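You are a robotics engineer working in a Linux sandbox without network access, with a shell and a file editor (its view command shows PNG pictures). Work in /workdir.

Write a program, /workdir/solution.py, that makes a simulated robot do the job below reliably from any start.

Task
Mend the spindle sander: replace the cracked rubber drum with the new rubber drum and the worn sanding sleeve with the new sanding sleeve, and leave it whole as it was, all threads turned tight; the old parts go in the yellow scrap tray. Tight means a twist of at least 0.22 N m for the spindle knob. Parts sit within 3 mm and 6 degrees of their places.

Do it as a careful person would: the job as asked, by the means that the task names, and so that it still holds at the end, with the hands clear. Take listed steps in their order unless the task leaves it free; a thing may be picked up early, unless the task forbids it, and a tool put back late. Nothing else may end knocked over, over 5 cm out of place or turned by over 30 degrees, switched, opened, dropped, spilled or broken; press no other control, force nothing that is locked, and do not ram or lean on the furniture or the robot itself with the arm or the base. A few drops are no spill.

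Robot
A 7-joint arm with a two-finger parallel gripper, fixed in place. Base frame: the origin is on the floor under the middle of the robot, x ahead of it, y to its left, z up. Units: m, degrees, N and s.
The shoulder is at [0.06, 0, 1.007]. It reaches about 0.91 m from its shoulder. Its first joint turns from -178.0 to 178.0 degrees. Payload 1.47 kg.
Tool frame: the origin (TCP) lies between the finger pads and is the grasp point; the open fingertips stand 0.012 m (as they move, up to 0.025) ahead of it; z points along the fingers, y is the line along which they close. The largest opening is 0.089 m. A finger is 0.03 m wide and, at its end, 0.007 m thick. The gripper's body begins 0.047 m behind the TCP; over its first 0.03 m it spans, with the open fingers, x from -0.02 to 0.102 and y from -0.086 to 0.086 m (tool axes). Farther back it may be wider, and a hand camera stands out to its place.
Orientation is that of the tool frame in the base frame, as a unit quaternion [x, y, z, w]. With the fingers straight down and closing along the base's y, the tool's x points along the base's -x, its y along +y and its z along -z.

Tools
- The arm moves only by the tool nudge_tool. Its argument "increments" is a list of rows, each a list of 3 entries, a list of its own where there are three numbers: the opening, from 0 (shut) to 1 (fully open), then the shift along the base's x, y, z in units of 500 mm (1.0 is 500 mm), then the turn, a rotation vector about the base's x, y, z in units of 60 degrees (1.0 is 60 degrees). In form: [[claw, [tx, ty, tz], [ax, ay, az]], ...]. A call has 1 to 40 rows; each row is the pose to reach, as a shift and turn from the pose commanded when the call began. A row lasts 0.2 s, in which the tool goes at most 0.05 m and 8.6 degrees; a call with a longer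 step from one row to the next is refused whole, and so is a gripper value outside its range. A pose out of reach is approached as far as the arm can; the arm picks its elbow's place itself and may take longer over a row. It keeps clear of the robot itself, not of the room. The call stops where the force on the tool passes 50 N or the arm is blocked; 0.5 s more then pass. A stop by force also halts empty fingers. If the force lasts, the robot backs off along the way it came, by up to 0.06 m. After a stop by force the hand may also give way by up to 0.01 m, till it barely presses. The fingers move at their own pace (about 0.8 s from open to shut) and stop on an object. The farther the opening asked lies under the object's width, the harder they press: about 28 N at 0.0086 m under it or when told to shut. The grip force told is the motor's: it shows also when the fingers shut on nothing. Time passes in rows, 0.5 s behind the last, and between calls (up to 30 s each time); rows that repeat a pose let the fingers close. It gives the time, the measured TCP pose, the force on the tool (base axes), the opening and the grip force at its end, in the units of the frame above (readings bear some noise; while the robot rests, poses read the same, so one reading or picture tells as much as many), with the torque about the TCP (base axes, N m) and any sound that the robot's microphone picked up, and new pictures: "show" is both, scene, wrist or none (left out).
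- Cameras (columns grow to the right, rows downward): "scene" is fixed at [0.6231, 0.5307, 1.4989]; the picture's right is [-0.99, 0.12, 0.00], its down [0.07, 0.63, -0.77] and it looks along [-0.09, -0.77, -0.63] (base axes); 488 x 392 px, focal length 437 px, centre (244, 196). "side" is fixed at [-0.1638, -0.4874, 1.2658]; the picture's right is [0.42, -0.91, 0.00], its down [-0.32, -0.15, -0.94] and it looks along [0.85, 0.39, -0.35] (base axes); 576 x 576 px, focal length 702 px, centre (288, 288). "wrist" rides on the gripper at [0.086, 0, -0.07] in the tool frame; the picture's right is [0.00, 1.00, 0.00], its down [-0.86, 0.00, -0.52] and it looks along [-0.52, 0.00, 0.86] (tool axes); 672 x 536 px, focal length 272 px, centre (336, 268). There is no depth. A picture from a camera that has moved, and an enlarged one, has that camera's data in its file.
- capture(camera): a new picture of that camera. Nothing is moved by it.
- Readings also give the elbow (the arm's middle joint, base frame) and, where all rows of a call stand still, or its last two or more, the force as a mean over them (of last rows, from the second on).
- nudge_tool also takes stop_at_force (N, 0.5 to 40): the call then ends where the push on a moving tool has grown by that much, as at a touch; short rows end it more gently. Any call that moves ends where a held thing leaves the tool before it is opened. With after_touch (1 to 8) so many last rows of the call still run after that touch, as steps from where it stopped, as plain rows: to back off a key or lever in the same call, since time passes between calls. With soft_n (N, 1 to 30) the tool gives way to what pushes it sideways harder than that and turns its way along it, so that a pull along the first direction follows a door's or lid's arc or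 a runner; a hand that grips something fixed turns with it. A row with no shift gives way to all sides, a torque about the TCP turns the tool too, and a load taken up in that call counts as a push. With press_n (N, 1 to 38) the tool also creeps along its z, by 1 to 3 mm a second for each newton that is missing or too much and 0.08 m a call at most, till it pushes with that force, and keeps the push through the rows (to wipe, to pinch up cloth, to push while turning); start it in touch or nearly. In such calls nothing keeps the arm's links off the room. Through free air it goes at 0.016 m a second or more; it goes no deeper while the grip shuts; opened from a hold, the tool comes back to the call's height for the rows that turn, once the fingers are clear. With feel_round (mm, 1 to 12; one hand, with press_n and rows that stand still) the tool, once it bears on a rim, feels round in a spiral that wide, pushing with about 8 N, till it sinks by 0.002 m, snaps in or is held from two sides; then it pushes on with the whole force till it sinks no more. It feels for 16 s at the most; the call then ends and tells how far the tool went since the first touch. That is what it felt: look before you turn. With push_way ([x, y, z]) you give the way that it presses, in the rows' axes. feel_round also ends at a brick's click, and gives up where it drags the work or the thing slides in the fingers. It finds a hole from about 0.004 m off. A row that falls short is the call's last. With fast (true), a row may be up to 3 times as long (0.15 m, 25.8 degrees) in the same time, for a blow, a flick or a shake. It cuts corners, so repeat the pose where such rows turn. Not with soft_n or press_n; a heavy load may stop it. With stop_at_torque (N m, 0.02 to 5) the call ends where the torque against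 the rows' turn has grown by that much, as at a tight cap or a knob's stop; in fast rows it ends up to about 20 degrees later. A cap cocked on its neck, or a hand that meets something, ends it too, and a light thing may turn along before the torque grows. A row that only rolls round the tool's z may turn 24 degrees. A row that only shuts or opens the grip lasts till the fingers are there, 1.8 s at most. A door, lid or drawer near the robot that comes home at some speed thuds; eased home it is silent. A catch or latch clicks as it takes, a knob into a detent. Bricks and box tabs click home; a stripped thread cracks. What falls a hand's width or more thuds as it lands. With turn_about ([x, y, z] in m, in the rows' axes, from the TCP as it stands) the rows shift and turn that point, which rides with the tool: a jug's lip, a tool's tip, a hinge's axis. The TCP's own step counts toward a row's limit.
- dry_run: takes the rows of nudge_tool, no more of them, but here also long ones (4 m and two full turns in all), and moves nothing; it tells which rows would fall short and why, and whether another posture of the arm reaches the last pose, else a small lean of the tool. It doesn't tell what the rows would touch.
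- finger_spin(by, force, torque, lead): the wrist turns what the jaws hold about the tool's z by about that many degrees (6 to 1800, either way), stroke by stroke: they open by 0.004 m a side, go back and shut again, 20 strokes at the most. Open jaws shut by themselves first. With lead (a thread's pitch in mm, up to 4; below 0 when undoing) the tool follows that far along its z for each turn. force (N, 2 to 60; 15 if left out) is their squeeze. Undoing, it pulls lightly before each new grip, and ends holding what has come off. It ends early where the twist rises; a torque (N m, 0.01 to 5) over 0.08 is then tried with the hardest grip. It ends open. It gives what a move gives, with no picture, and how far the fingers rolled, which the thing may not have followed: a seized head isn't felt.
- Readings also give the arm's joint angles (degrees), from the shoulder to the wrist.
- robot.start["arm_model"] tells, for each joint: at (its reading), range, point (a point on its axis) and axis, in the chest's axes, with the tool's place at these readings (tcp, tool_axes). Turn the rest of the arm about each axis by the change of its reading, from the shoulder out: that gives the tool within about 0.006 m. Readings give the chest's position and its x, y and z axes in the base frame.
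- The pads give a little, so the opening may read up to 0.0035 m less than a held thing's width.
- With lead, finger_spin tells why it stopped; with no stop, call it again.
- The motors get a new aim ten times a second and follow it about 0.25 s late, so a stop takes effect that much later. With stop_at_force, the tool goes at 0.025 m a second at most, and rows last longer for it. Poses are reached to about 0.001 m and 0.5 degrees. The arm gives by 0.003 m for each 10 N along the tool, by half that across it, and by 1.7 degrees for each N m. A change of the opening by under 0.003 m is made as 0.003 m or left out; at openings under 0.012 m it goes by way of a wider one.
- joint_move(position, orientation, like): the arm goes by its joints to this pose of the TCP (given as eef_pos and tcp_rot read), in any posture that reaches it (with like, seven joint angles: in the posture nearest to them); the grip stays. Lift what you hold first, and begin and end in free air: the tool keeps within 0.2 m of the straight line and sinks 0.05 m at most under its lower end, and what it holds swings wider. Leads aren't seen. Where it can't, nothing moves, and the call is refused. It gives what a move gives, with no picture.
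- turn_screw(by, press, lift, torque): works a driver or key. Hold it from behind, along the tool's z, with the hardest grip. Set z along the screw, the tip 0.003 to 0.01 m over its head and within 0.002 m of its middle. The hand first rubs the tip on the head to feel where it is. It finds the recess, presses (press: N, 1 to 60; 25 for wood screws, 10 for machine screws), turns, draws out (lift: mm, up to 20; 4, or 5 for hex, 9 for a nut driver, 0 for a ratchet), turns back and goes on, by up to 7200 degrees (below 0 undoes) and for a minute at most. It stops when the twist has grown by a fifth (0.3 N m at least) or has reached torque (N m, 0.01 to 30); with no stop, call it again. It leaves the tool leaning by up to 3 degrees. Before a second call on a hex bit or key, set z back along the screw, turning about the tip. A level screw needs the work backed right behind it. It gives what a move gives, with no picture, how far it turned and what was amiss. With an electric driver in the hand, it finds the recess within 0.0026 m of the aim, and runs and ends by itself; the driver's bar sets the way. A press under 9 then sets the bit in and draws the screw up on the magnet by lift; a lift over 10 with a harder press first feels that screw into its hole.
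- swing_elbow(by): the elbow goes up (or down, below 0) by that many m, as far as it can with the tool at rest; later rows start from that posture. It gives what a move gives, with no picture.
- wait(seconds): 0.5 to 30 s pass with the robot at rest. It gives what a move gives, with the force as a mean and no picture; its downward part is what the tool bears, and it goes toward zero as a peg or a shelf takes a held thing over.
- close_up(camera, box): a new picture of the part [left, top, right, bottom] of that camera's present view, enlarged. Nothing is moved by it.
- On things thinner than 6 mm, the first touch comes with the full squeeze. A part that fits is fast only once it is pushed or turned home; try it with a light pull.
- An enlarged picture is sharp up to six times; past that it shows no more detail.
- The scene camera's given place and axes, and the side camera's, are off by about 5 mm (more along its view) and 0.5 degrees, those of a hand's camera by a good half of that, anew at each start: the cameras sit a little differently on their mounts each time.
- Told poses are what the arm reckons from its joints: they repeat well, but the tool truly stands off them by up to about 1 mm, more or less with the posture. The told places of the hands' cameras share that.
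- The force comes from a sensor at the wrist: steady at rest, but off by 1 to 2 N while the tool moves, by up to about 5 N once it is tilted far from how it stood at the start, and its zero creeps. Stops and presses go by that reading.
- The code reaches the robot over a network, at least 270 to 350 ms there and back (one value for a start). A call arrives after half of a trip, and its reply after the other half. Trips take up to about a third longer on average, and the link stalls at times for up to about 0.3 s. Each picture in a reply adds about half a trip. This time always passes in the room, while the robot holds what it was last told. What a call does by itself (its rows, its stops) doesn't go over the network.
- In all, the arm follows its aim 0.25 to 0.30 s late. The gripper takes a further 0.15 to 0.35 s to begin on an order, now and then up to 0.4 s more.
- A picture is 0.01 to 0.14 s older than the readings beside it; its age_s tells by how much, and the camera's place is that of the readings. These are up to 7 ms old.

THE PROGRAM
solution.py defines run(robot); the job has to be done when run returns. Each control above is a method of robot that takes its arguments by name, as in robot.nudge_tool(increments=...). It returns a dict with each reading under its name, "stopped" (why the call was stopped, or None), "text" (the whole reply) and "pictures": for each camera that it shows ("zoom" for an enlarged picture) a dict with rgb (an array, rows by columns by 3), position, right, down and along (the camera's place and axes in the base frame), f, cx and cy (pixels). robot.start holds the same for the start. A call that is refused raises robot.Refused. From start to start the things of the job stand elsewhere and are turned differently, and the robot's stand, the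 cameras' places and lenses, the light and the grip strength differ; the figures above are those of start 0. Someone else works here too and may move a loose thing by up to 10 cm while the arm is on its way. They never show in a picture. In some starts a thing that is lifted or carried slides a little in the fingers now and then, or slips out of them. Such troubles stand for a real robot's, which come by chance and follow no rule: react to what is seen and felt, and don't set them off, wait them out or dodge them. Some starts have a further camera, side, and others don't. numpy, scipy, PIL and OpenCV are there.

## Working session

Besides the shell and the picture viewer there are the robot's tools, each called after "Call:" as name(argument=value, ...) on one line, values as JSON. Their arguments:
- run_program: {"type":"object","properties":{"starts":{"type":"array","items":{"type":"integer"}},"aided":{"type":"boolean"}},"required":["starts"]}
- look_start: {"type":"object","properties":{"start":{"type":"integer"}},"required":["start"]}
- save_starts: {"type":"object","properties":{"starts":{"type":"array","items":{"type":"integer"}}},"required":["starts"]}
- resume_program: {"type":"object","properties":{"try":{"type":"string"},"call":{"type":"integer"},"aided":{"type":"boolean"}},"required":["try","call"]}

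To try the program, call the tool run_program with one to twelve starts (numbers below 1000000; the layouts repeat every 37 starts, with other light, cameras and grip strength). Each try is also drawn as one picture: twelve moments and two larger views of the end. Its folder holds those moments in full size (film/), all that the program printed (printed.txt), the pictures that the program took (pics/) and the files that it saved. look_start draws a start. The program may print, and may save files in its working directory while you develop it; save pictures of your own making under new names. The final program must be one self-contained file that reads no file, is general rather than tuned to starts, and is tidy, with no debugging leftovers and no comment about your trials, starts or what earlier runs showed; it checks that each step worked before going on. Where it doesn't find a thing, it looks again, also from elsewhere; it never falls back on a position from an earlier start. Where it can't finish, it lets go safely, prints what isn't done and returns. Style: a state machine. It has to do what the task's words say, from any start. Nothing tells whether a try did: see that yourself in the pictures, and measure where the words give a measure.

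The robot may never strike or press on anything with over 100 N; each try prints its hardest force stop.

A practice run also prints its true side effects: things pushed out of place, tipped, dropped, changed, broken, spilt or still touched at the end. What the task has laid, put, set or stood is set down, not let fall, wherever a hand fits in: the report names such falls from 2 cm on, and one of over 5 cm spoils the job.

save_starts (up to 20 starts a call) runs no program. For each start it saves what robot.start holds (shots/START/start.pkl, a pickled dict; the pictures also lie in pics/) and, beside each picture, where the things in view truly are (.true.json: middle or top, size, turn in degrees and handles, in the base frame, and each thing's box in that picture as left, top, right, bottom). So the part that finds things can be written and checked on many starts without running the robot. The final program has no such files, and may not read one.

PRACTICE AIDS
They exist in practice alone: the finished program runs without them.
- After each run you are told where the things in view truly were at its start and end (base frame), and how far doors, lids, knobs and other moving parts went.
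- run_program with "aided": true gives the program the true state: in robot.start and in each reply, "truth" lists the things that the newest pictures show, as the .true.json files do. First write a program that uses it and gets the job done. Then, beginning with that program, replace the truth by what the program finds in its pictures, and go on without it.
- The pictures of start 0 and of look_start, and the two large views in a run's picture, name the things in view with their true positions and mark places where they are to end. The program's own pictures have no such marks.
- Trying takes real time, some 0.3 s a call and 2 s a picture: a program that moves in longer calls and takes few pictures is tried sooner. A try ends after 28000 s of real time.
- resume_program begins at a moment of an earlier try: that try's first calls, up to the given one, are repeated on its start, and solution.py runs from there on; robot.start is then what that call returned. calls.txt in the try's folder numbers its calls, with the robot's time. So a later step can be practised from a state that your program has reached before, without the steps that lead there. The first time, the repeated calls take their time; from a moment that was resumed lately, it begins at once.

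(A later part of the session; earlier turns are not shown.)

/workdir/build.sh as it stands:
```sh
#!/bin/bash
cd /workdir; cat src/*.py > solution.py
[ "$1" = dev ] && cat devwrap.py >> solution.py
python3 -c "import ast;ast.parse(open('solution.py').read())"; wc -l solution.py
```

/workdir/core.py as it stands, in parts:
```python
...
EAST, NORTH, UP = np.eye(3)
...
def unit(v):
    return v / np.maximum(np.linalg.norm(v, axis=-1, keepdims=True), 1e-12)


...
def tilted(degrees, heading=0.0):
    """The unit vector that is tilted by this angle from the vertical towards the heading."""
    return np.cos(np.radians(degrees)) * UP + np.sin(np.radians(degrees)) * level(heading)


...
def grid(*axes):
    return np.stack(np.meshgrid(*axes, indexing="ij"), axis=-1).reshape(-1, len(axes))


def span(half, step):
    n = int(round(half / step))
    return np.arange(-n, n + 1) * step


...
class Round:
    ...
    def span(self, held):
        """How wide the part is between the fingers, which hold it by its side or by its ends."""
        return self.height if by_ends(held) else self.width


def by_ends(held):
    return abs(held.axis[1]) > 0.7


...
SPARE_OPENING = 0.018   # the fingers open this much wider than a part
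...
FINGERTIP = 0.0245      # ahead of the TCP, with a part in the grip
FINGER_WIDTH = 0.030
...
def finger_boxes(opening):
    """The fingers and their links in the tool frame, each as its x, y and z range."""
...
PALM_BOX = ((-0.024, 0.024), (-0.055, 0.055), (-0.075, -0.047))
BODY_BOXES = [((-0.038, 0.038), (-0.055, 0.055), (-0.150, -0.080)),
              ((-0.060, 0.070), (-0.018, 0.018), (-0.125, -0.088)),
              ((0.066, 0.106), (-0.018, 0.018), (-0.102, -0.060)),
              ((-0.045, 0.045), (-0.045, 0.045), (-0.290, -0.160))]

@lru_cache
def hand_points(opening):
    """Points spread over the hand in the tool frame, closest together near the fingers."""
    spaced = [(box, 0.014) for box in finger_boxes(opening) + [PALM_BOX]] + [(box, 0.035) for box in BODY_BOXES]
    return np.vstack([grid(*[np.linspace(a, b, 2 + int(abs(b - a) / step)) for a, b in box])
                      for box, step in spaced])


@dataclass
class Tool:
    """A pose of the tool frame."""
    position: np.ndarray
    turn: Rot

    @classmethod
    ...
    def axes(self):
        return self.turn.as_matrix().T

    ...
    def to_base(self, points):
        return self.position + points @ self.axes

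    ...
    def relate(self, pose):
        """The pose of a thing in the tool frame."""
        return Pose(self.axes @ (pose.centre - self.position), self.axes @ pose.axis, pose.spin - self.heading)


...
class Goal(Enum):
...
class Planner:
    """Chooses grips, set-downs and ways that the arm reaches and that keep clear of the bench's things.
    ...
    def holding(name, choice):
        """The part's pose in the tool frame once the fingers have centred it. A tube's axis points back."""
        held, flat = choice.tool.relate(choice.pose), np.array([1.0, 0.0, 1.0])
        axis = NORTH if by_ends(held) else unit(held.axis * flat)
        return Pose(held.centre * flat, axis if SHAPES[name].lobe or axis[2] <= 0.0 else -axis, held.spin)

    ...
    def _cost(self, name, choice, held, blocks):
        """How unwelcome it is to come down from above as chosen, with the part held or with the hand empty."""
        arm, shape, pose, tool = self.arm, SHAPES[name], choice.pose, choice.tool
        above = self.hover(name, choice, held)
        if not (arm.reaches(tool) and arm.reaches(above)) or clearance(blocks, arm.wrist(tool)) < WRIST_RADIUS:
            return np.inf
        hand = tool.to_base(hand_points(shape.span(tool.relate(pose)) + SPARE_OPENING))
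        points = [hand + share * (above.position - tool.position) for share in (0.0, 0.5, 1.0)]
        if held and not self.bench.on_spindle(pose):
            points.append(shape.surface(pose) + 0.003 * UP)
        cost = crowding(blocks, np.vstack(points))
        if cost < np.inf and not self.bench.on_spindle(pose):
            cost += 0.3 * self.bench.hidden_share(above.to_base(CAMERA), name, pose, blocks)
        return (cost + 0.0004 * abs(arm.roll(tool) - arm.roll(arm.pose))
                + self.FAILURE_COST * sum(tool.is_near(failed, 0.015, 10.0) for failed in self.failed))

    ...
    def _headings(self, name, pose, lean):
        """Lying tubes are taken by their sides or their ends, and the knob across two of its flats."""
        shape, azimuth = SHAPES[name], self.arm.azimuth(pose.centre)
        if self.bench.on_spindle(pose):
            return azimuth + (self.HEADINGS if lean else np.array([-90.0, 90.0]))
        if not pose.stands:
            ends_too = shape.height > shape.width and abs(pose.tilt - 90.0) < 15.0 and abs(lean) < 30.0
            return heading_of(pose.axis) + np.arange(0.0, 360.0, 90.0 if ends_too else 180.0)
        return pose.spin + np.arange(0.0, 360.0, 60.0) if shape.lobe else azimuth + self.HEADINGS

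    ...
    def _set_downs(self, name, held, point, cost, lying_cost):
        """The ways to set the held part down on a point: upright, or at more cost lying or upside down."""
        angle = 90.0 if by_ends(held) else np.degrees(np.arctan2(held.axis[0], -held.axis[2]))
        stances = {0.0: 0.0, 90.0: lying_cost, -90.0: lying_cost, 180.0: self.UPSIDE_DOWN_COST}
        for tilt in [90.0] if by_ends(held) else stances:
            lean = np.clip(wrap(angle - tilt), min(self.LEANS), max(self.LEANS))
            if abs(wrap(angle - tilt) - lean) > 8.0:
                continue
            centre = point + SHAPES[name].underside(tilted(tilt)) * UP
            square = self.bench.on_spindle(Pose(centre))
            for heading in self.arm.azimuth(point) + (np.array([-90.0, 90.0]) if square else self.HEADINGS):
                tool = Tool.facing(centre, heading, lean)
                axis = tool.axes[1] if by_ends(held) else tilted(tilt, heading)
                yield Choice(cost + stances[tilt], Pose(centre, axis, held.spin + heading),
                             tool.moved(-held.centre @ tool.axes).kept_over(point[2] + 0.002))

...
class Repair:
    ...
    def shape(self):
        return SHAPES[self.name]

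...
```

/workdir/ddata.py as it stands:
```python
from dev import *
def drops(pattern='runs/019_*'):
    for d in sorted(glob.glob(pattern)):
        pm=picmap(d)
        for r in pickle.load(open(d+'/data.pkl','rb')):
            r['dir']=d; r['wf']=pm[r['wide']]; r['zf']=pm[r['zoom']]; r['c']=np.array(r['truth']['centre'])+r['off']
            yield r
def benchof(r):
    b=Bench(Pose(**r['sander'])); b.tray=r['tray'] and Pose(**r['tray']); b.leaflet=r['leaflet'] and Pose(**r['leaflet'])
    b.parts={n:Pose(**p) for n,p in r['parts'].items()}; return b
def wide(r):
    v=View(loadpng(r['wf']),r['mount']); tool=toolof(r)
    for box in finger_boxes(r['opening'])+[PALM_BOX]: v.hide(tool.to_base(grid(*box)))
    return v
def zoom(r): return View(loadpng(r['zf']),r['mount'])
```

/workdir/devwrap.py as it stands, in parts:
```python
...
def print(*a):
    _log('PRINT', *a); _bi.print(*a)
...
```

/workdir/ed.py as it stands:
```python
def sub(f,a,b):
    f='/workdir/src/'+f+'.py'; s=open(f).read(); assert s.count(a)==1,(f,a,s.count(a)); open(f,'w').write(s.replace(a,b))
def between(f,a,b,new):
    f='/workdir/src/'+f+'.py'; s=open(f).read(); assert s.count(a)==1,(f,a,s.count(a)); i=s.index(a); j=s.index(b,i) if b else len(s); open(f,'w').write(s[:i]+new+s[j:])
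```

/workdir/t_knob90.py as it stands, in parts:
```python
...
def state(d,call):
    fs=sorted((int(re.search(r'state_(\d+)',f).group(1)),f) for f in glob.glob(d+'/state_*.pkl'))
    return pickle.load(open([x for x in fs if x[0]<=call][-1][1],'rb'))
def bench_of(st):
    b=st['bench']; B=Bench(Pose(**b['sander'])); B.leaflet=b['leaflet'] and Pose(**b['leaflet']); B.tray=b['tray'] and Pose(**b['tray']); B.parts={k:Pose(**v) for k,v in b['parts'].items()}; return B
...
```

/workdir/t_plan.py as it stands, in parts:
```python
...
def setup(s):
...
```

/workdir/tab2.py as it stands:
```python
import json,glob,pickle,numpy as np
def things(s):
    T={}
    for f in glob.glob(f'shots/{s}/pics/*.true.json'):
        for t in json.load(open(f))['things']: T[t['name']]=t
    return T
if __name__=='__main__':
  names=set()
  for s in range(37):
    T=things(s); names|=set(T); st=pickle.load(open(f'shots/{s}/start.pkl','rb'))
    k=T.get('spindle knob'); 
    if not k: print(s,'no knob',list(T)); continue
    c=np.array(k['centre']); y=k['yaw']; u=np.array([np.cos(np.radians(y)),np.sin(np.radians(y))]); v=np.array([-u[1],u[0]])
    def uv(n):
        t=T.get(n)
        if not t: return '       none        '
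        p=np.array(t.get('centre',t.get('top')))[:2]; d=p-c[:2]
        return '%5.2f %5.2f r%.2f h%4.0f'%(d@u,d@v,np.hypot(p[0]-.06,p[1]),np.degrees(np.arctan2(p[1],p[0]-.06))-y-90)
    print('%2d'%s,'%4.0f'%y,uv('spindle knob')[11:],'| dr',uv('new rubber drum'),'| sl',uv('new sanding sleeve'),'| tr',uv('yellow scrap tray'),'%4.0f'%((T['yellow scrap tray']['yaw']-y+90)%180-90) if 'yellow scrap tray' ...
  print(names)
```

```bash
cd /workdir && mkdir -p old/src_024 && cp src/*.py old/src_024/ && python3 - <<'EOF'
from ed import *
sub('30_arm','''@lru_cache
def hand_points(opening):
    """Points spread over the hand in the tool frame, closest together near the fingers."""
    spaced = [(box, 0.014) for box in finger_boxes(opening) + [PALM_BOX]] + [(box, 0.035) for box in BODY_BOXES]
    return np.vstack([grid(*[np.linspace(a, b, 2 + int(abs(b - a) / step)) for a, b in box])
                      for box, step in spaced])
''','''@lru_cache
def hand_points(opening):
    """Points spread over the hand in the tool frame, closest together near the fingers."""
    spaced = [(box, 0.014) for box in finger_boxes(opening) + [PALM_BOX]] + [(box, 0.035) for box in BODY_BOXES]
    return np.vstack([grid(*[np.linspace(a, b, 2 + int(abs(b - a) / step)) for a, b in box])
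                      for box, step in spaced])


@lru_cache
def closing_points(width):
    """Points in the tool frame that the fingertips pass on their way between open and a part this wide."""
    reach = np.arange(width / 2 + 0.001, (width + SPARE_OPENING) / 2 + 0.008, 0.003)
    return grid(span(FINGER_WIDTH / 2, FINGER_WIDTH / 2), np.r_[-reach, reach], [FINGERTIP])
''')
sub('40_bench','''        hand = tool.to_base(hand_points(shape.span(tool.relate(pose)) + SPARE_OPENING))
        points = [hand + share * (above.position - tool.position) for share in (0.0, 0.5, 1.0)]
''','''        width = shape.span(tool.relate(pose))
        hand = tool.to_base(hand_points(width + SPARE_OPENING))
        points = [hand + share * (above.position - tool.position) for share in (0.0, 0.5, 1.0)]
        points.append(tool.to_base(closing_points(width)))
''')
sub('40_bench','''        axis = NORTH if by_ends(held) else unit(held.axis * flat)
''','''        axis = unit(held.axis * (NORTH if by_ends(held) else flat))
''')
sub('40_bench','''                axis = tool.axes[1] if by_ends(held) else tilted(tilt, heading)
''','''                axis = np.sign(held.axis[1]) * tool.axes[1] if by_ends(held) else tilted(tilt, heading)
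''')
sub('40_bench','''        """Lying tubes are taken by their sides or their ends, and the knob across two of its flats."""''',
'''        """What lies is taken by its side or by its ends, and the knob that stands across two of its flats."""''')
sub('40_bench','''            ends_too = shape.height > shape.width and abs(pose.tilt - 90.0) < 15.0 and abs(lean) < 30.0
''','''            ends_too = abs(pose.tilt - 90.0) < 15.0 and abs(lean) < 30.0
''')
EOF
./build.sh && cat dev.py | head -20 && cat > t_case.py <<'EOF'
from t_plan import *
from t_knob90 import state,bench_of
for d,call in (('runs/024_start129',163),('runs/024_start131',193),('runs/024_start131',219)):
    st=state(d,call); rep=setup(int(d.split('start')[1])%37); b=rep.bench=bench_of(st); rep.planner=Planner(rep.arm,b)
    rep.steps=[(n,Goal[g]) for n,g in st['steps']][:1]; out=f'{d} {rep.name}'
    try:
        for i in range(4):
            if rep.steps: out+=step(rep,True)
    except Setback as e: out+=f' FAIL {e}'
    print(out)
EOF
OMP_NUM_THREADS=1 python3 t_case.py
```

```text
1796 solution.py
import glob,pickle,json,numpy as np,cv2
def source(): return ''.join(open(f).read() for f in sorted(glob.glob('/workdir/src/*.py')))
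open('/workdir/core.py','w').write(source())
from core import *
from mont import mont
def loadp(f):
    d=pickle.load(open(f,'rb')); return list(d['pictures'].values())[0],d
def loadpng(f):
    p=json.load(open(f[:-4]+'.json')); p['rgb']=cv2.imread(f)[...,::-1].copy(); return p
def tru(d,n):
    for t in d['truth']:
        if t['name']==n: return t
def draw(view,shape,pose,im=None,gamma=0.6,col=(0,255,0)):
    if im is None: im=(255*(view.rgb/255.)**gamma).astype(np.uint8).copy()
    for pts,vis in shape.outline(pose.stacked(),view.eye):
        for (u,v),k in zip(view.project(pts)[0],vis[0]):
            if k and abs(u)<3000 and abs(v)<3000: cv2.circle(im,(int(round(u*16)),int(round(v*16))),16,col,-1,cv2.LINE_AA,4)
    return im
import re
def picmap(d):
runs/024_start129 spindle knob | spindle  r-135 l0E>l0 t90 c4.28,4.40 0.8s (0.00,-0.15) | spindle  r-134 l-24>l62 t0 c0.47,0.03 1.3s (0.00,-0.15)
runs/024_start131 worn sanding sleeve | worn san r-119 l0E>l0 t90 c0.50,0.32 0.4s
runs/024_start131 worn sanding sleeve | worn san r-119 l0E>l0 t90 c0.53,0.33 0.5s
```

```bash
cd /workdir && nproc && (OMP_NUM_THREADS=1 python3 t_plan.py $(seq 0 18) > v/p1.txt & OMP_NUM_THREADS=1 python3 t_plan.py $(seq 19 36) > v/p2.txt; wait); cat v/p1.txt v/p2.txt | cut -c1-230
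```

```text
2
 0 (0.06,-0.05) (-0.06,-0.05) (0.06,0.05) 2.6s
 1 (0.06,-0.05) (-0.06,-0.05) (0.06,0.05) | new sand r120 l-24>l-24 t0 c2.67,2.00 1.1s (0.18,0.06) 3.5s
 2 (0.06,-0.05) (-0.06,-0.05) (0.06,0.05) 2.6s
 3 (0.06,-0.05) (-0.06,-0.05) (0.06,0.05) 2.3s
 4 (0.06,-0.05) (-0.06,-0.05) (0.06,0.05) 2.5s
 5 (0.06,-0.05) (-0.06,-0.05) (0.06,0.05) 2.6s
 6 (-0.06,-0.05) (0.06,-0.05) (0.06,0.05) 2.6s
 7 (0.06,-0.05) (-0.06,-0.05) (0.06,0.05) 2.4s
 8 (0.06,-0.05) (-0.06,-0.05) (0.06,0.05) 2.6s
 9 (0.06,-0.05) (-0.06,-0.05) (0.06,0.05) 2.3s
10 (-0.06,-0.05) (0.06,0.05) (0.00,-0.15) 3.0s
11 (0.06,-0.05) (-0.06,-0.05) (0.06,0.05) | cracked  r-90 l12>l12 t0 c0.40,0.04 0.6s 2.8s
12 (0.06,-0.05) (-0.06,-0.05) (0.06,0.05) 2.5s
13 (0.06,-0.05) (-0.06,-0.05) (0.06,0.05) 2.4s
14 (0.06,-0.05) (-0.06,-0.05) (0.00,-0.15) 2.1s
15 (0.06,-0.05) (-0.06,-0.05) (0.06,0.05) 2.2s
16 (0.06,-0.05) (-0.06,-0.05) (0.06,0.05) 2.3s
17 (0.06,-0.05) (-0.06,-0.05) (0.06,0.05) 2.3s
18 (-0.06,-0.05) (0.06,0.05) (-0.06,0.05) 2.2s
19 (-0.06,-0.05) (0.06,0.05) (0.00,-0.15) 2.6s
20 (0.06,-0.05) (-0.06,-0.05) (0.06,0.05) | new sand r-30 l36>l36 t0 c2.53,2.00 0.5s (0.18,0.06) 3.4s
21 (0.06,-0.05) (-0.06,-0.05) (0.06,0.05) 2.5s
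22 (0.06,-0.05) (-0.06,-0.05) (0.06,0.05) 2.5s
23 (0.06,-0.05) (-0.06,-0.05) (0.06,0.05) 2.6s
24 (0.06,-0.05) (-0.06,-0.05) (0.06,0.05) 2.4s
25 (0.06,-0.05) (-0.06,-0.05) (0.06,0.05) 2.5s
26 (0.06,-0.05) (-0.06,-0.05) (0.06,0.05) 2.5s
27 (0.06,-0.05) (-0.06,-0.05) (0.06,0.05) | new rubb r-60 l12>l12 t0 c2.55,2.00 2.3s (0.18,0.06) | new rubb r-60 l0>l0 t0 c0.01,0.01 0.1s o0.005 4.9s
28 (0.06,-0.05) (-0.06,-0.05) (0.06,0.05) | new rubb r120 l-24>l-24 t0 c2.50,2.00 1.3s (0.18,0.06) 3.7s
29 (0.06,-0.05) (-0.06,-0.05) (0.06,0.05) 2.4s
30 (0.06,-0.05) (-0.06,-0.05) (0.06,0.05) 2.3s
31 (0.06,-0.05) (-0.06,-0.05) (0.06,0.05) 2.2s
32 (0.06,-0.05) (-0.06,-0.05) (0.06,0.05) | new sand r-15 l20>l20 t0 c2.44,2.00 1.0s (0.18,0.06) 3.4s
33 (0.06,-0.05) (-0.06,-0.05) (0.06,0.05) 2.0s
34 (-0.06,-0.05) (0.06,0.05) (-0.06,0.05) | worn san r-60 l12>l12 t0 c0.38,0.02 0.4s | cracked  r-15 l28>l28 t0 c0.45,0.01 1.1s 3.3s
35 (0.06,-0.05) (-0.06,-0.05) (0.06,0.05) | cracked  r-90 l12>l12 t0 c0.41,0.05 0.7s 3.0s
36 (0.06,-0.05) (-0.06,-0.05) (0.06,0.05) 2.4s
```

```bash
cd /workdir && ./build.sh dev
```

```text
1942 solution.py
```

Call:
run_program(starts=[132,133,134,135,136,137,138,139,140,141,142,143], aided=true)

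```text
start 132: the program ran to its end; ended at 782 s after 254 calls; force stops 0; side effects: none; picture: runs/025_start132/film.png
truly, at the start (base frame, m): new rubber drum middle [0.345, -0.476, 0.77], turned -72.0 degrees; new sanding sleeve middle [0.424, -0.506, 0.77], turned 133.0 degrees; top flange middle [0.449, -0.294, 0.892], turned -135.0 degrees; spindle spacer middle [0.449, -0.294, 0.906], turned -135.0 degrees; spindle knob middle [0.449, -0.294, 0.925], turned -135.0 degrees; worn sanding sleeve middle [0.449, -0.294, 0.857], turned -135.0 degrees; yellow scrap tray top [0.579, -0.134, 0.744], turned -133.0 degrees
truly, at the end (base frame, m): new rubber drum middle [0.449, -0.294, 0.857], turned -66.0 degrees; new sanding sleeve middle [0.448, -0.294, 0.857], turned 153.0 degrees; top flange middle [0.449, -0.294, 0.892], turned -136.0 degrees; spindle spacer middle [0.449, -0.294, 0.906], turned -137.0 degrees; spindle knob middle [0.449, -0.294, 0.925], turned -138.0 degrees; cracked rubber drum middle [0.552, -0.11, 0.774], turned -96.0 degrees; worn sanding sleeve middle [0.603, -0.157, 0.774], turned -114.0 degrees; yellow scrap tray top [0.579, -0.134, 0.744], turned -133.0 degrees; scrap tray middle [0.579, -0.134, 0.755], turned -133.0 degrees; sander leaflet middle [0.682, -0.37, 0.873], turned -134.0 degrees
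The spindle knob is set aside.
The spindle spacer is set aside.
The top flange is set aside.
The worn sanding sleeve is put in the scrap tray.
The cracked rubber drum is put in the scrap tray.
The new rubber drum is fitted on the spindle.
The new sanding sleeve is fitted on the spindle.
The top flange is fitted on the spindle.
The spindle spacer is fitted on the spindle.
The spindle knob is fitted on the spindle.

start 133: the program ran to its end; ended at 852 s after 277 calls; force stops 0; side effects: none; picture: runs/025_start133/film.png
truly, at the start (base frame, m): new rubber drum middle [0.333, -0.339, 0.77], turned 51.0 degrees; new sanding sleeve middle [0.327, -0.454, 0.77], turned -162.0 degrees; top flange middle [0.484, -0.258, 0.892], turned -135.0 degrees; spindle spacer middle [0.484, -0.258, 0.906], turned -135.0 degrees; spindle knob middle [0.484, -0.258, 0.925], turned -135.0 degrees; worn sanding sleeve middle [0.484, -0.258, 0.857], turned -135.0 degrees; yellow scrap tray top [0.592, -0.09, 0.744], turned -127.0 degrees
truly, at the end (base frame, m): new rubber drum middle [0.485, -0.258, 0.857], turned 56.0 degrees; new sanding sleeve middle [0.485, -0.258, 0.857], turned -133.0 degrees; top flange middle [0.484, -0.259, 0.892], turned -139.0 degrees; spindle spacer middle [0.485, -0.258, 0.906], turned -138.0 degrees; spindle knob middle [0.484, -0.258, 0.925], turned -132.0 degrees; cracked rubber drum middle [0.565, -0.07, 0.774], turned -96.0 degrees; worn sanding sleeve middle [0.621, -0.104, 0.774], turned -113.0 degrees; yellow scrap tray top [0.592, -0.09, 0.744], turned -127.0 degrees; sander leaflet middle [0.681, -0.365, 0.873], turned -134.0 degrees; scrap tray middle [0.592, -0.09, 0.755], turned -127.0 degrees
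The spindle knob is set aside.
The spindle spacer is set aside.
The top flange is set aside.
The worn sanding sleeve has slid in the fingers.
The worn sanding sleeve is put in the scrap tray.
The cracked rubber drum is put in the scrap tray.
The new rubber drum is fitted on the spindle.
The new sanding sleeve is fitted on the spindle.
The top flange is fitted on the spindle.
The spindle spacer is fitted on the spindle.
The spindle knob is fitted on the spindle.

start 134: the program ran to its end; ended at 834 s after 271 calls; force stops 0; side effects: none; picture: runs/025_start134/film.png
truly, at the start (base frame, m): new rubber drum middle [0.405, -0.363, 0.77], turned -81.0 degrees; new sanding sleeve middle [0.43, -0.42, 0.77], turned 132.0 degrees; top flange middle [0.555, -0.258, 0.892], turned -135.0 degrees; spindle spacer middle [0.555, -0.258, 0.906], turned -135.0 degrees; spindle knob middle [0.555, -0.258, 0.925], turned -135.0 degrees; worn sanding sleeve middle [0.555, -0.258, 0.857], turned -135.0 degrees; yellow scrap tray top [0.61, -0.064, 0.744], turned -128.0 degrees
truly, at the end (base frame, m): new rubber drum middle [0.555, -0.258, 0.857], turned -92.0 degrees; new sanding sleeve middle [0.555, -0.258, 0.857], turned 153.0 degrees; top flange middle [0.555, -0.259, 0.892], turned -136.0 degrees; spindle spacer middle [0.555, -0.259, 0.906], turned -135.0 degrees; spindle knob middle [0.555, -0.258, 0.925], turned 173.0 degrees; cracked rubber drum middle [0.583, -0.041, 0.774], turned -112.0 degrees; worn sanding sleeve middle [0.635, -0.086, 0.774], turned -115.0 degrees; yellow scrap tray top [0.61, -0.064, 0.744], turned -128.0 degrees; scrap tray middle [0.61, -0.064, 0.755], turned -128.0 degrees
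The spindle knob is set aside.
The spindle spacer is set aside.
The top flange is set aside.
The worn sanding sleeve is put in the scrap tray.
The cracked rubber drum is put in the scrap tray.
The new rubber drum is fitted on the spindle.
The new sanding sleeve is fitted on the spindle.
The top flange is fitted on the spindle.
The spindle spacer is fitted on the spindle.
The spindle knob is fitted on the spindle.

start 135: the program ran to its end; ended at 820 s after 257 calls; force stops 0; side effects: none; picture: runs/025_start135/film.png
truly, at the start (base frame, m): new rubber drum middle [0.528, -0.379, 0.77], turned -69.0 degrees; new sanding sleeve middle [0.448, -0.369, 0.77], turned -116.0 degrees; top flange middle [0.59, -0.223, 0.892], turned -135.0 degrees; spindle spacer middle [0.59, -0.223, 0.906], turned -135.0 degrees; spindle knob middle [0.59, -0.223, 0.925], turned -135.0 degrees; worn sanding sleeve middle [0.59, -0.223, 0.857], turned -135.0 degrees; yellow scrap tray top [0.717, -0.055, 0.744], turned -111.0 degrees
truly, at the end (base frame, m): new rubber drum middle [0.59, -0.223, 0.857], turned -53.0 degrees; new sanding sleeve middle [0.59, -0.223, 0.857], turned -95.0 degrees; top flange middle [0.591, -0.223, 0.892], turned -131.0 degrees; spindle spacer middle [0.591, -0.223, 0.906], turned -133.0 degrees; spindle knob middle [0.59, -0.223, 0.925], turned 136.0 degrees; cracked rubber drum middle [0.685, -0.042, 0.774], turned -116.0 degrees; worn sanding sleeve middle [0.749, -0.066, 0.774], turned -118.0 degrees; yellow scrap tray top [0.717, -0.055, 0.744], turned -111.0 degrees
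The spindle knob is set aside.
The spindle spacer is set aside.
The top flange is set aside.
The worn sanding sleeve is put in the scrap tray.
The cracked rubber drum is put in the scrap tray.
The new rubber drum is fitted on the spindle.
The new sanding sleeve is fitted on the spindle.
The top flange is fitted on the spindle.
The spindle spacer is fitted on the spindle.
The spindle knob is fitted on the spindle.

start 136: the program ran to its end; ended at 809 s after 268 calls; force stops 0; side effects: none; picture: runs/025_start136/film.png
truly, at the start (base frame, m): new rubber drum middle [0.45, -0.479, 0.77], turned 170.0 degrees; new sanding sleeve middle [0.343, -0.431, 0.77], turned 87.0 degrees; top flange middle [0.52, -0.294, 0.892], turned -135.0 degrees; spindle spacer middle [0.52, -0.294, 0.906], turned -135.0 degrees; spindle knob middle [0.52, -0.294, 0.925], turned -135.0 degrees; worn sanding sleeve middle [0.52, -0.294, 0.857], turned -135.0 degrees; yellow scrap tray top [0.613, -0.108, 0.744], turned -149.0 degrees
truly, at the end (base frame, m): new rubber drum middle [0.52, -0.294, 0.857], turned -171.0 degrees; new sanding sleeve middle [0.52, -0.293, 0.857], turned 111.0 degrees; top flange middle [0.52, -0.293, 0.892], turned -137.0 degrees; spindle spacer middle [0.52, -0.293, 0.906], turned -137.0 degrees; spindle knob middle [0.52, -0.294, 0.925], turned 168.0 degrees; cracked rubber drum middle [0.594, -0.079, 0.774], turned -111.0 degrees; worn sanding sleeve middle [0.629, -0.137, 0.774], turned -116.0 degrees; yellow scrap tray top [0.613, -0.108, 0.744], turned -149.0 degrees; scrap tray middle [0.613, -0.108, 0.755], turned -149.0 degrees
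The spindle knob has slid in the fingers.
The spindle knob is set aside.
The spindle spacer is set aside.
The top flange is set aside.
The worn sanding sleeve is put in the scrap tray.
The cracked rubber drum is put in the scrap tray.
The new rubber drum is fitted on the spindle.
The new sanding sleeve is fitted on the spindle.
The top flange is fitted on the spindle.
The spindle spacer is fitted on the spindle.
The spindle knob is fitted on the spindle.

start 137: the program ran to its end; ended at 806 s after 250 calls; force stops 0; side effects: none; picture: runs/025_start137/film.png
truly, at the start (base frame, m): new rubber drum middle [0.331, -0.454, 0.77], turned -129.0 degrees; new sanding sleeve middle [0.369, -0.547, 0.77], turned 116.0 degrees; top flange middle [0.484, -0.329, 0.892], turned -135.0 degrees; spindle spacer middle [0.484, -0.329, 0.906], turned -135.0 degrees; spindle knob middle [0.484, -0.329, 0.925], turned -135.0 degrees; worn sanding sleeve middle [0.484, -0.329, 0.857], turned -135.0 degrees; yellow scrap tray top [0.639, -0.13, 0.744], turned -169.0 degrees
truly, at the end (base frame, m): new rubber drum middle [0.485, -0.329, 0.857], turned -108.0 degrees; new sanding sleeve middle [0.485, -0.329, 0.857], turned 139.0 degrees; top flange middle [0.484, -0.329, 0.892], turned -136.0 degrees; spindle spacer middle [0.485, -0.329, 0.906], turned -137.0 degrees; spindle knob middle [0.484, -0.329, 0.925], turned -136.0 degrees; cracked rubber drum middle [0.646, -0.164, 0.774], turned -114.0 degrees; worn sanding sleeve middle [0.632, -0.097, 0.774], turned -107.0 degrees; yellow scrap tray top [0.639, -0.13, 0.744], turned -169.0 degrees
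The spindle knob is set aside.
The spindle spacer is set aside.
The top flange is set aside.
The worn sanding sleeve is put in the scrap tray.
The cracked rubber drum is put in the scrap tray.
The new rubber drum is fitted on the spindle.
The new sanding sleeve is fitted on the spindle.
The top flange is fitted on the spindle.
The spindle spacer is fitted on the spindle.
The spindle knob is fitted on the spindle.

start 138: the program ran to its end; ended at 857 s after 293 calls; force stops 0; side effects: none; picture: runs/025_start138/film.png
truly, at the start (base frame, m): new rubber drum middle [0.484, -0.591, 0.77], turned 0.0 degrees; new sanding sleeve middle [0.345, -0.547, 0.77], turned -178.0 degrees; top flange middle [0.555, -0.4, 0.892], turned -135.0 degrees; spindle spacer middle [0.555, -0.4, 0.906], turned -135.0 degrees; spindle knob middle [0.555, -0.4, 0.925], turned -135.0 degrees; worn sanding sleeve middle [0.555, -0.4, 0.857], turned -135.0 degrees; yellow scrap tray top [0.652, -0.215, 0.744], turned -118.0 degrees
truly, at the end (base frame, m): new rubber drum middle [0.555, -0.4, 0.857], turned 50.0 degrees; new sanding sleeve middle [0.555, -0.4, 0.857], turned -157.0 degrees; top flange middle [0.555, -0.399, 0.892], turned -136.0 degrees; spindle spacer middle [0.555, -0.4, 0.906], turned -135.0 degrees; spindle knob middle [0.555, -0.4, 0.925], turned -140.0 degrees; cracked rubber drum middle [0.621, -0.197, 0.774], turned -116.0 degrees; worn sanding sleeve middle [0.681, -0.229, 0.774], turned -118.0 degrees; yellow scrap tray top [0.652, -0.215, 0.744], turned -118.0 degrees
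The spindle knob is set aside.
The spindle spacer is set aside.
The top flange is set aside.
The worn sanding sleeve is put in the scrap tray.
The cracked rubber drum is put in the scrap tray.
The new rubber drum is fitted on the spindle.
The new sanding sleeve is fitted on the spindle.
The top flange is fitted on the spindle.
The spindle spacer is fitted on the spindle.
The spindle knob is fitted on the spindle.

start 139: the program ran to its end; ended at 2381 s after 1241 calls; force stops 0; side effects: none; picture: runs/025_start139/film.png
truly, at the start (base frame, m): new rubber drum middle [0.584, -0.528, 0.77], turned 10.0 degrees; new sanding sleeve middle [0.429, -0.36, 0.77], turned 23.0 degrees; top flange middle [0.555, -0.258, 0.892], turned -135.0 degrees; spindle spacer middle [0.555, -0.258, 0.906], turned -135.0 degrees; spindle knob middle [0.555, -0.258, 0.925], turned -135.0 degrees; worn sanding sleeve middle [0.555, -0.258, 0.857], turned -135.0 degrees; yellow scrap tray top [0.664, -0.107, 0.744], turned -131.0 degrees
truly, at the end (base frame, m): new rubber drum middle [0.555, -0.259, 0.857], turned 17.0 degrees; new sanding sleeve middle [0.556, -0.259, 0.857], turned 51.0 degrees; top flange middle [0.562, -0.32, 0.842], turned -123.0 degrees; spindle spacer middle [0.564, -0.176, 0.832], turned -127.0 degrees; spindle knob middle [0.473, -0.267, 0.835], turned -154.0 degrees; cracked rubber drum middle [0.637, -0.085, 0.774], turned -100.0 degrees; worn sanding sleeve middle [0.69, -0.126, 0.774], turned -119.0 degrees; yellow scrap tray top [0.664, -0.107, 0.744], turned -131.0 degrees
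The spindle knob is set aside.
The spindle spacer is set aside.
The top flange is set aside.
The worn sanding sleeve is put in the scrap tray.
The cracked rubber drum is put in the scrap tray.
PLACE, new rubber drum: it slipped out of the fingers
PLACE, new rubber drum: it slipped out of the fingers
The new rubber drum is fitted on the spindle.
LIFT, new sanding sleeve: it slipped out of the fingers
The new sanding sleeve is fitted on the spindle.
PLACE, top flange: it slipped out of the fingers
SEARCH, top flange: it is not to be seen
SEARCH, top flange: it is not to be seen
SEARCH, top flange: it is not to be seen
SEARCH, top flange: it is not to be seen
SEARCH, top flange: it is not to be seen
SEARCH, top flange: it is not to be seen
SEARCH, top flange: it is not to be seen
SEARCH, top flange: it is not to be seen
SEARCH, top flange: it is not to be seen
SEARCH, top flange: it is not to be seen
SEARCH, top flange: it is not to be seen
SEARCH, top flange: it is not to be seen
Not done: the top flange is not fitted on the spindle.
Not done: the spindle spacer is not fitted on the spindle.
Not done: the spindle knob is not fitted on the spindle.

start 140: the program ran to its end; ended at 842 s after 295 calls; force stops 0; side effects: none; picture: runs/025_start140/film.png
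truly, at the start (base frame, m): new rubber drum middle [0.421, -0.398, 0.77], turned -79.0 degrees; new sanding sleeve middle [0.359, -0.157, 0.77], turned 173.0 degrees; top flange middle [0.555, -0.187, 0.892], turned -135.0 degrees; spindle spacer middle [0.555, -0.187, 0.906], turned -135.0 degrees; spindle knob middle [0.555, -0.187, 0.925], turned -135.0 degrees; worn sanding sleeve middle [0.555, -0.187, 0.857], turned -135.0 degrees; yellow scrap tray top [0.635, 0.038, 0.744], turned -167.0 degrees
truly, at the end (base frame, m): new rubber drum middle [0.555, -0.188, 0.857], turned -52.0 degrees; new sanding sleeve middle [0.555, -0.187, 0.857], turned 180.0 degrees; top flange middle [0.555, -0.188, 0.892], turned -135.0 degrees; spindle spacer middle [0.555, -0.188, 0.906], turned -134.0 degrees; spindle knob middle [0.555, -0.187, 0.925], turned -178.0 degrees; cracked rubber drum middle [0.627, 0.072, 0.774], turned -107.0 degrees; worn sanding sleeve middle [0.642, 0.005, 0.774], turned -114.0 degrees; yellow scrap tray top [0.635, 0.038, 0.744], turned -167.0 degrees; sander leaflet middle [0.688, -0.333, 0.873], turned -136.0 degrees
The spindle knob is set aside.
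The spindle spacer is set aside.
The top flange is set aside.
The worn sanding sleeve is put in the scrap tray.
The cracked rubber drum is put in the scrap tray.
The new rubber drum is fitted on the spindle.
The new sanding sleeve is fitted on the spindle.
The top flange is fitted on the spindle.
The spindle spacer is fitted on the spindle.
The spindle knob is fitted on the spindle.

start 141: the program ran to its end; ended at 871 s after 272 calls; force stops 0; side effects: none; picture: runs/025_start141/film.png
truly, at the start (base frame, m): new rubber drum middle [0.367, -0.462, 0.77], turned -155.0 degrees; new sanding sleeve middle [0.35, -0.543, 0.77], turned 149.0 degrees; top flange middle [0.52, -0.364, 0.892], turned -135.0 degrees; spindle spacer middle [0.52, -0.364, 0.906], turned -135.0 degrees; spindle knob middle [0.52, -0.364, 0.925], turned -135.0 degrees; worn sanding sleeve middle [0.52, -0.364, 0.857], turned -135.0 degrees; yellow scrap tray top [0.689, -0.16, 0.744], turned -134.0 degrees
truly, at the end (base frame, m): new rubber drum middle [0.52, -0.365, 0.857], turned -137.0 degrees; new sanding sleeve middle [0.52, -0.365, 0.857], turned 174.0 degrees; top flange middle [0.52, -0.365, 0.892], turned -136.0 degrees; spindle spacer middle [0.52, -0.364, 0.906], turned -136.0 degrees; spindle knob middle [0.52, -0.364, 0.925], turned -138.0 degrees; cracked rubber drum middle [0.664, -0.135, 0.774], turned -110.0 degrees; worn sanding sleeve middle [0.715, -0.182, 0.774], turned -113.0 degrees; yellow scrap tray top [0.689, -0.16, 0.744], turned -134.0 degrees
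The spindle knob is set aside.
The spindle spacer is set aside.
The top flange is set aside.
The worn sanding sleeve is put in the scrap tray.
The cracked rubber drum is put in the scrap tray.
The new rubber drum is fitted on the spindle.
The new sanding sleeve is fitted on the spindle.
The top flange is fitted on the spindle.
The spindle spacer is fitted on the spindle.
The spindle knob is fitted on the spindle.

start 142: the program ran to its end; ended at 828 s after 256 calls; force stops 0; side effects: none; picture: runs/025_start142/film.png
truly, at the start (base frame, m): new rubber drum middle [0.397, -0.465, 0.77], turned 12.0 degrees; new sanding sleeve middle [0.423, -0.565, 0.77], turned 115.0 degrees; top flange middle [0.555, -0.4, 0.892], turned -135.0 degrees; spindle spacer middle [0.555, -0.4, 0.906], turned -135.0 degrees; spindle knob middle [0.555, -0.4, 0.925], turned -135.0 degrees; worn sanding sleeve middle [0.555, -0.4, 0.857], turned -135.0 degrees; yellow scrap tray top [0.625, -0.189, 0.744], turned -126.0 degrees
truly, at the end (base frame, m): new rubber drum middle [0.555, -0.4, 0.857], turned 12.0 degrees; new sanding sleeve middle [0.556, -0.399, 0.857], turned 133.0 degrees; top flange middle [0.555, -0.399, 0.892], turned -136.0 degrees; spindle spacer middle [0.555, -0.399, 0.906], turned -135.0 degrees; spindle knob middle [0.555, -0.4, 0.925], turned -140.0 degrees; cracked rubber drum middle [0.652, -0.207, 0.774], turned -101.0 degrees; worn sanding sleeve middle [0.598, -0.167, 0.774], turned -114.0 degrees; yellow scrap tray top [0.625, -0.189, 0.744], turned -126.0 degrees
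The spindle knob is set aside.
The spindle spacer is set aside.
The top flange is set aside.
The worn sanding sleeve is put in the scrap tray.
The cracked rubber drum is put in the scrap tray.
The new rubber drum is fitted on the spindle.
The new sanding sleeve is fitted on the spindle.
The top flange is fitted on the spindle.
The spindle spacer is fitted on the spindle.
The spindle knob is fitted on the spindle.

start 143: the program ran to its end; ended at 884 s after 309 calls; force stops 0; side effects: none; picture: runs/025_start143/film.png
truly, at the start (base frame, m): new rubber drum middle [0.497, -0.166, 0.77], turned 49.0 degrees; new sanding sleeve middle [0.633, -0.541, 0.77], turned 65.0 degrees; top flange middle [0.626, -0.258, 0.892], turned -135.0 degrees; spindle spacer middle [0.626, -0.258, 0.906], turned -135.0 degrees; spindle knob middle [0.626, -0.258, 0.925], turned -135.0 degrees; worn sanding sleeve middle [0.626, -0.258, 0.857], turned -135.0 degrees; yellow scrap tray top [0.651, -0.084, 0.744], turned -97.0 degrees
truly, at the end (base frame, m): new rubber drum middle [0.626, -0.258, 0.857], turned 45.0 degrees; new sanding sleeve middle [0.626, -0.258, 0.857], turned 128.0 degrees; top flange middle [0.626, -0.258, 0.892], turned -133.0 degrees; spindle spacer middle [0.626, -0.258, 0.906], turned -134.0 degrees; spindle knob middle [0.626, -0.258, 0.925], turned 175.0 degrees; cracked rubber drum middle [0.616, -0.079, 0.774], turned -118.0 degrees; worn sanding sleeve middle [0.684, -0.086, 0.774], turned -118.0 degrees; yellow scrap tray top [0.651, -0.084, 0.744], turned -97.0 degrees; scrap tray middle [0.651, -0.084, 0.755], turned -97.0 degrees
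The spindle knob is set aside.
The spindle spacer is set aside.
The top flange is set aside.
The worn sanding sleeve is put in the scrap tray.
The cracked rubber drum is put in the scrap tray.
The new rubber drum is fitted on the spindle.
The new sanding sleeve is fitted on the spindle.
The top flange is fitted on the spindle.
The spindle spacer is fitted on the spindle.
The spindle knob is fitted on the spindle.
```

```bash
cd /workdir; grep -n "PRINT\|^==\|MOVED" runs/025_start139/log.txt | cut -c1-150 | sed -n '28,90p'
```

```text
267:PRINT The cracked rubber drum is put in the scrap tray.
268:== PICK new rubber drum t=451.3 next call 144
305:== LIFT new rubber drum t=489.5 next call 176
310:== PLACE new rubber drum t=494.6 next call 178
322:PRINT PLACE, new rubber drum: it slipped out of the fingers
323:== RECOVER new rubber drum t=509.1 next call 185
326:== SEARCH new rubber drum t=511.9 next call 187
335:== PICK new rubber drum t=516.0 next call 190
352:== LIFT new rubber drum t=536.8 next call 202
357:== PLACE new rubber drum t=541.7 next call 204
360:PRINT PLACE, new rubber drum: it slipped out of the fingers
361:== RECOVER new rubber drum t=544.2 next call 205
364:== SEARCH new rubber drum t=546.8 next call 207
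373:== PICK new rubber drum t=549.5 next call 210
387:== LIFT new rubber drum t=566.1 next call 219
392:== PLACE new rubber drum t=571.1 next call 221
407:== VERIFY new rubber drum t=595.3 next call 231
411:PRINT The new rubber drum is fitted on the spindle.
412:== PICK new sanding sleeve t=597.2 next call 233
428:== LIFT new sanding sleeve t=612.5 next call 244
430:PRINT LIFT, new sanding sleeve: it slipped out of the fingers
431:== RECOVER new sanding sleeve t=617.2 next call 245
434:== SEARCH new sanding sleeve t=620.0 next call 247
443:== PICK new sanding sleeve t=623.0 next call 250
457:== LIFT new sanding sleeve t=640.0 next call 259
462:== PLACE new sanding sleeve t=645.0 next call 261
478:== VERIFY new sanding sleeve t=670.3 next call 272
482:PRINT The new sanding sleeve is fitted on the spindle.
483:== PICK top flange t=672.4 next call 274
503:== LIFT top flange t=691.7 next call 289
508:== PLACE top flange t=695.0 next call 291
511:PRINT PLACE, top flange: it slipped out of the fingers
512:== RECOVER top flange t=698.4 next call 292
515:== SEARCH top flange t=701.0 next call 294
667:PRINT SEARCH, top flange: it is not to be seen
668:== RECOVER top flange t=838.3 next call 371
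671:== SEARCH top flange t=844.0 next call 373
826:PRINT SEARCH, top flange: it is not to be seen
827:== RECOVER top flange t=978.9 next call 453
830:== SEARCH top flange t=985.6 next call 455
976:PRINT SEARCH, top flange: it is not to be seen
977:== RECOVER top flange t=1119.7 next call 529
980:== SEARCH top flange t=1126.2 next call 531
1130:PRINT SEARCH, top flange: it is not to be seen
1131:== RECOVER top flange t=1259.2 next call 609
1134:== SEARCH top flange t=1265.4 next call 611
1289:PRINT SEARCH, top flange: it is not to be seen
1290:== RECOVER top flange t=1397.0 next call 689
1293:== SEARCH top flange t=1403.5 next call 691
1435:PRINT SEARCH, top flange: it is not to be seen
1436:== RECOVER top flange t=1532.0 next call 764
1439:== SEARCH top flange t=1538.2 next call 766
1588:PRINT SEARCH, top flange: it is not to be seen
1589:== RECOVER top flange t=1667.9 next call 843
1592:== SEARCH top flange t=1674.1 next call 845
1738:PRINT SEARCH, top flange: it is not to be seen
1739:== RECOVER top flange t=1805.3 next call 920
1742:== SEARCH top flange t=1811.9 next call 922
1897:PRINT SEARCH, top flange: it is not to be seen
1898:== RECOVER top flange t=1946.8 next call 1000
1901:== SEARCH top flange t=1953.4 next call 1002
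2049:PRINT SEARCH, top flange: it is not to be seen
2050:== RECOVER top flange t=2086.9 next call 1077
```

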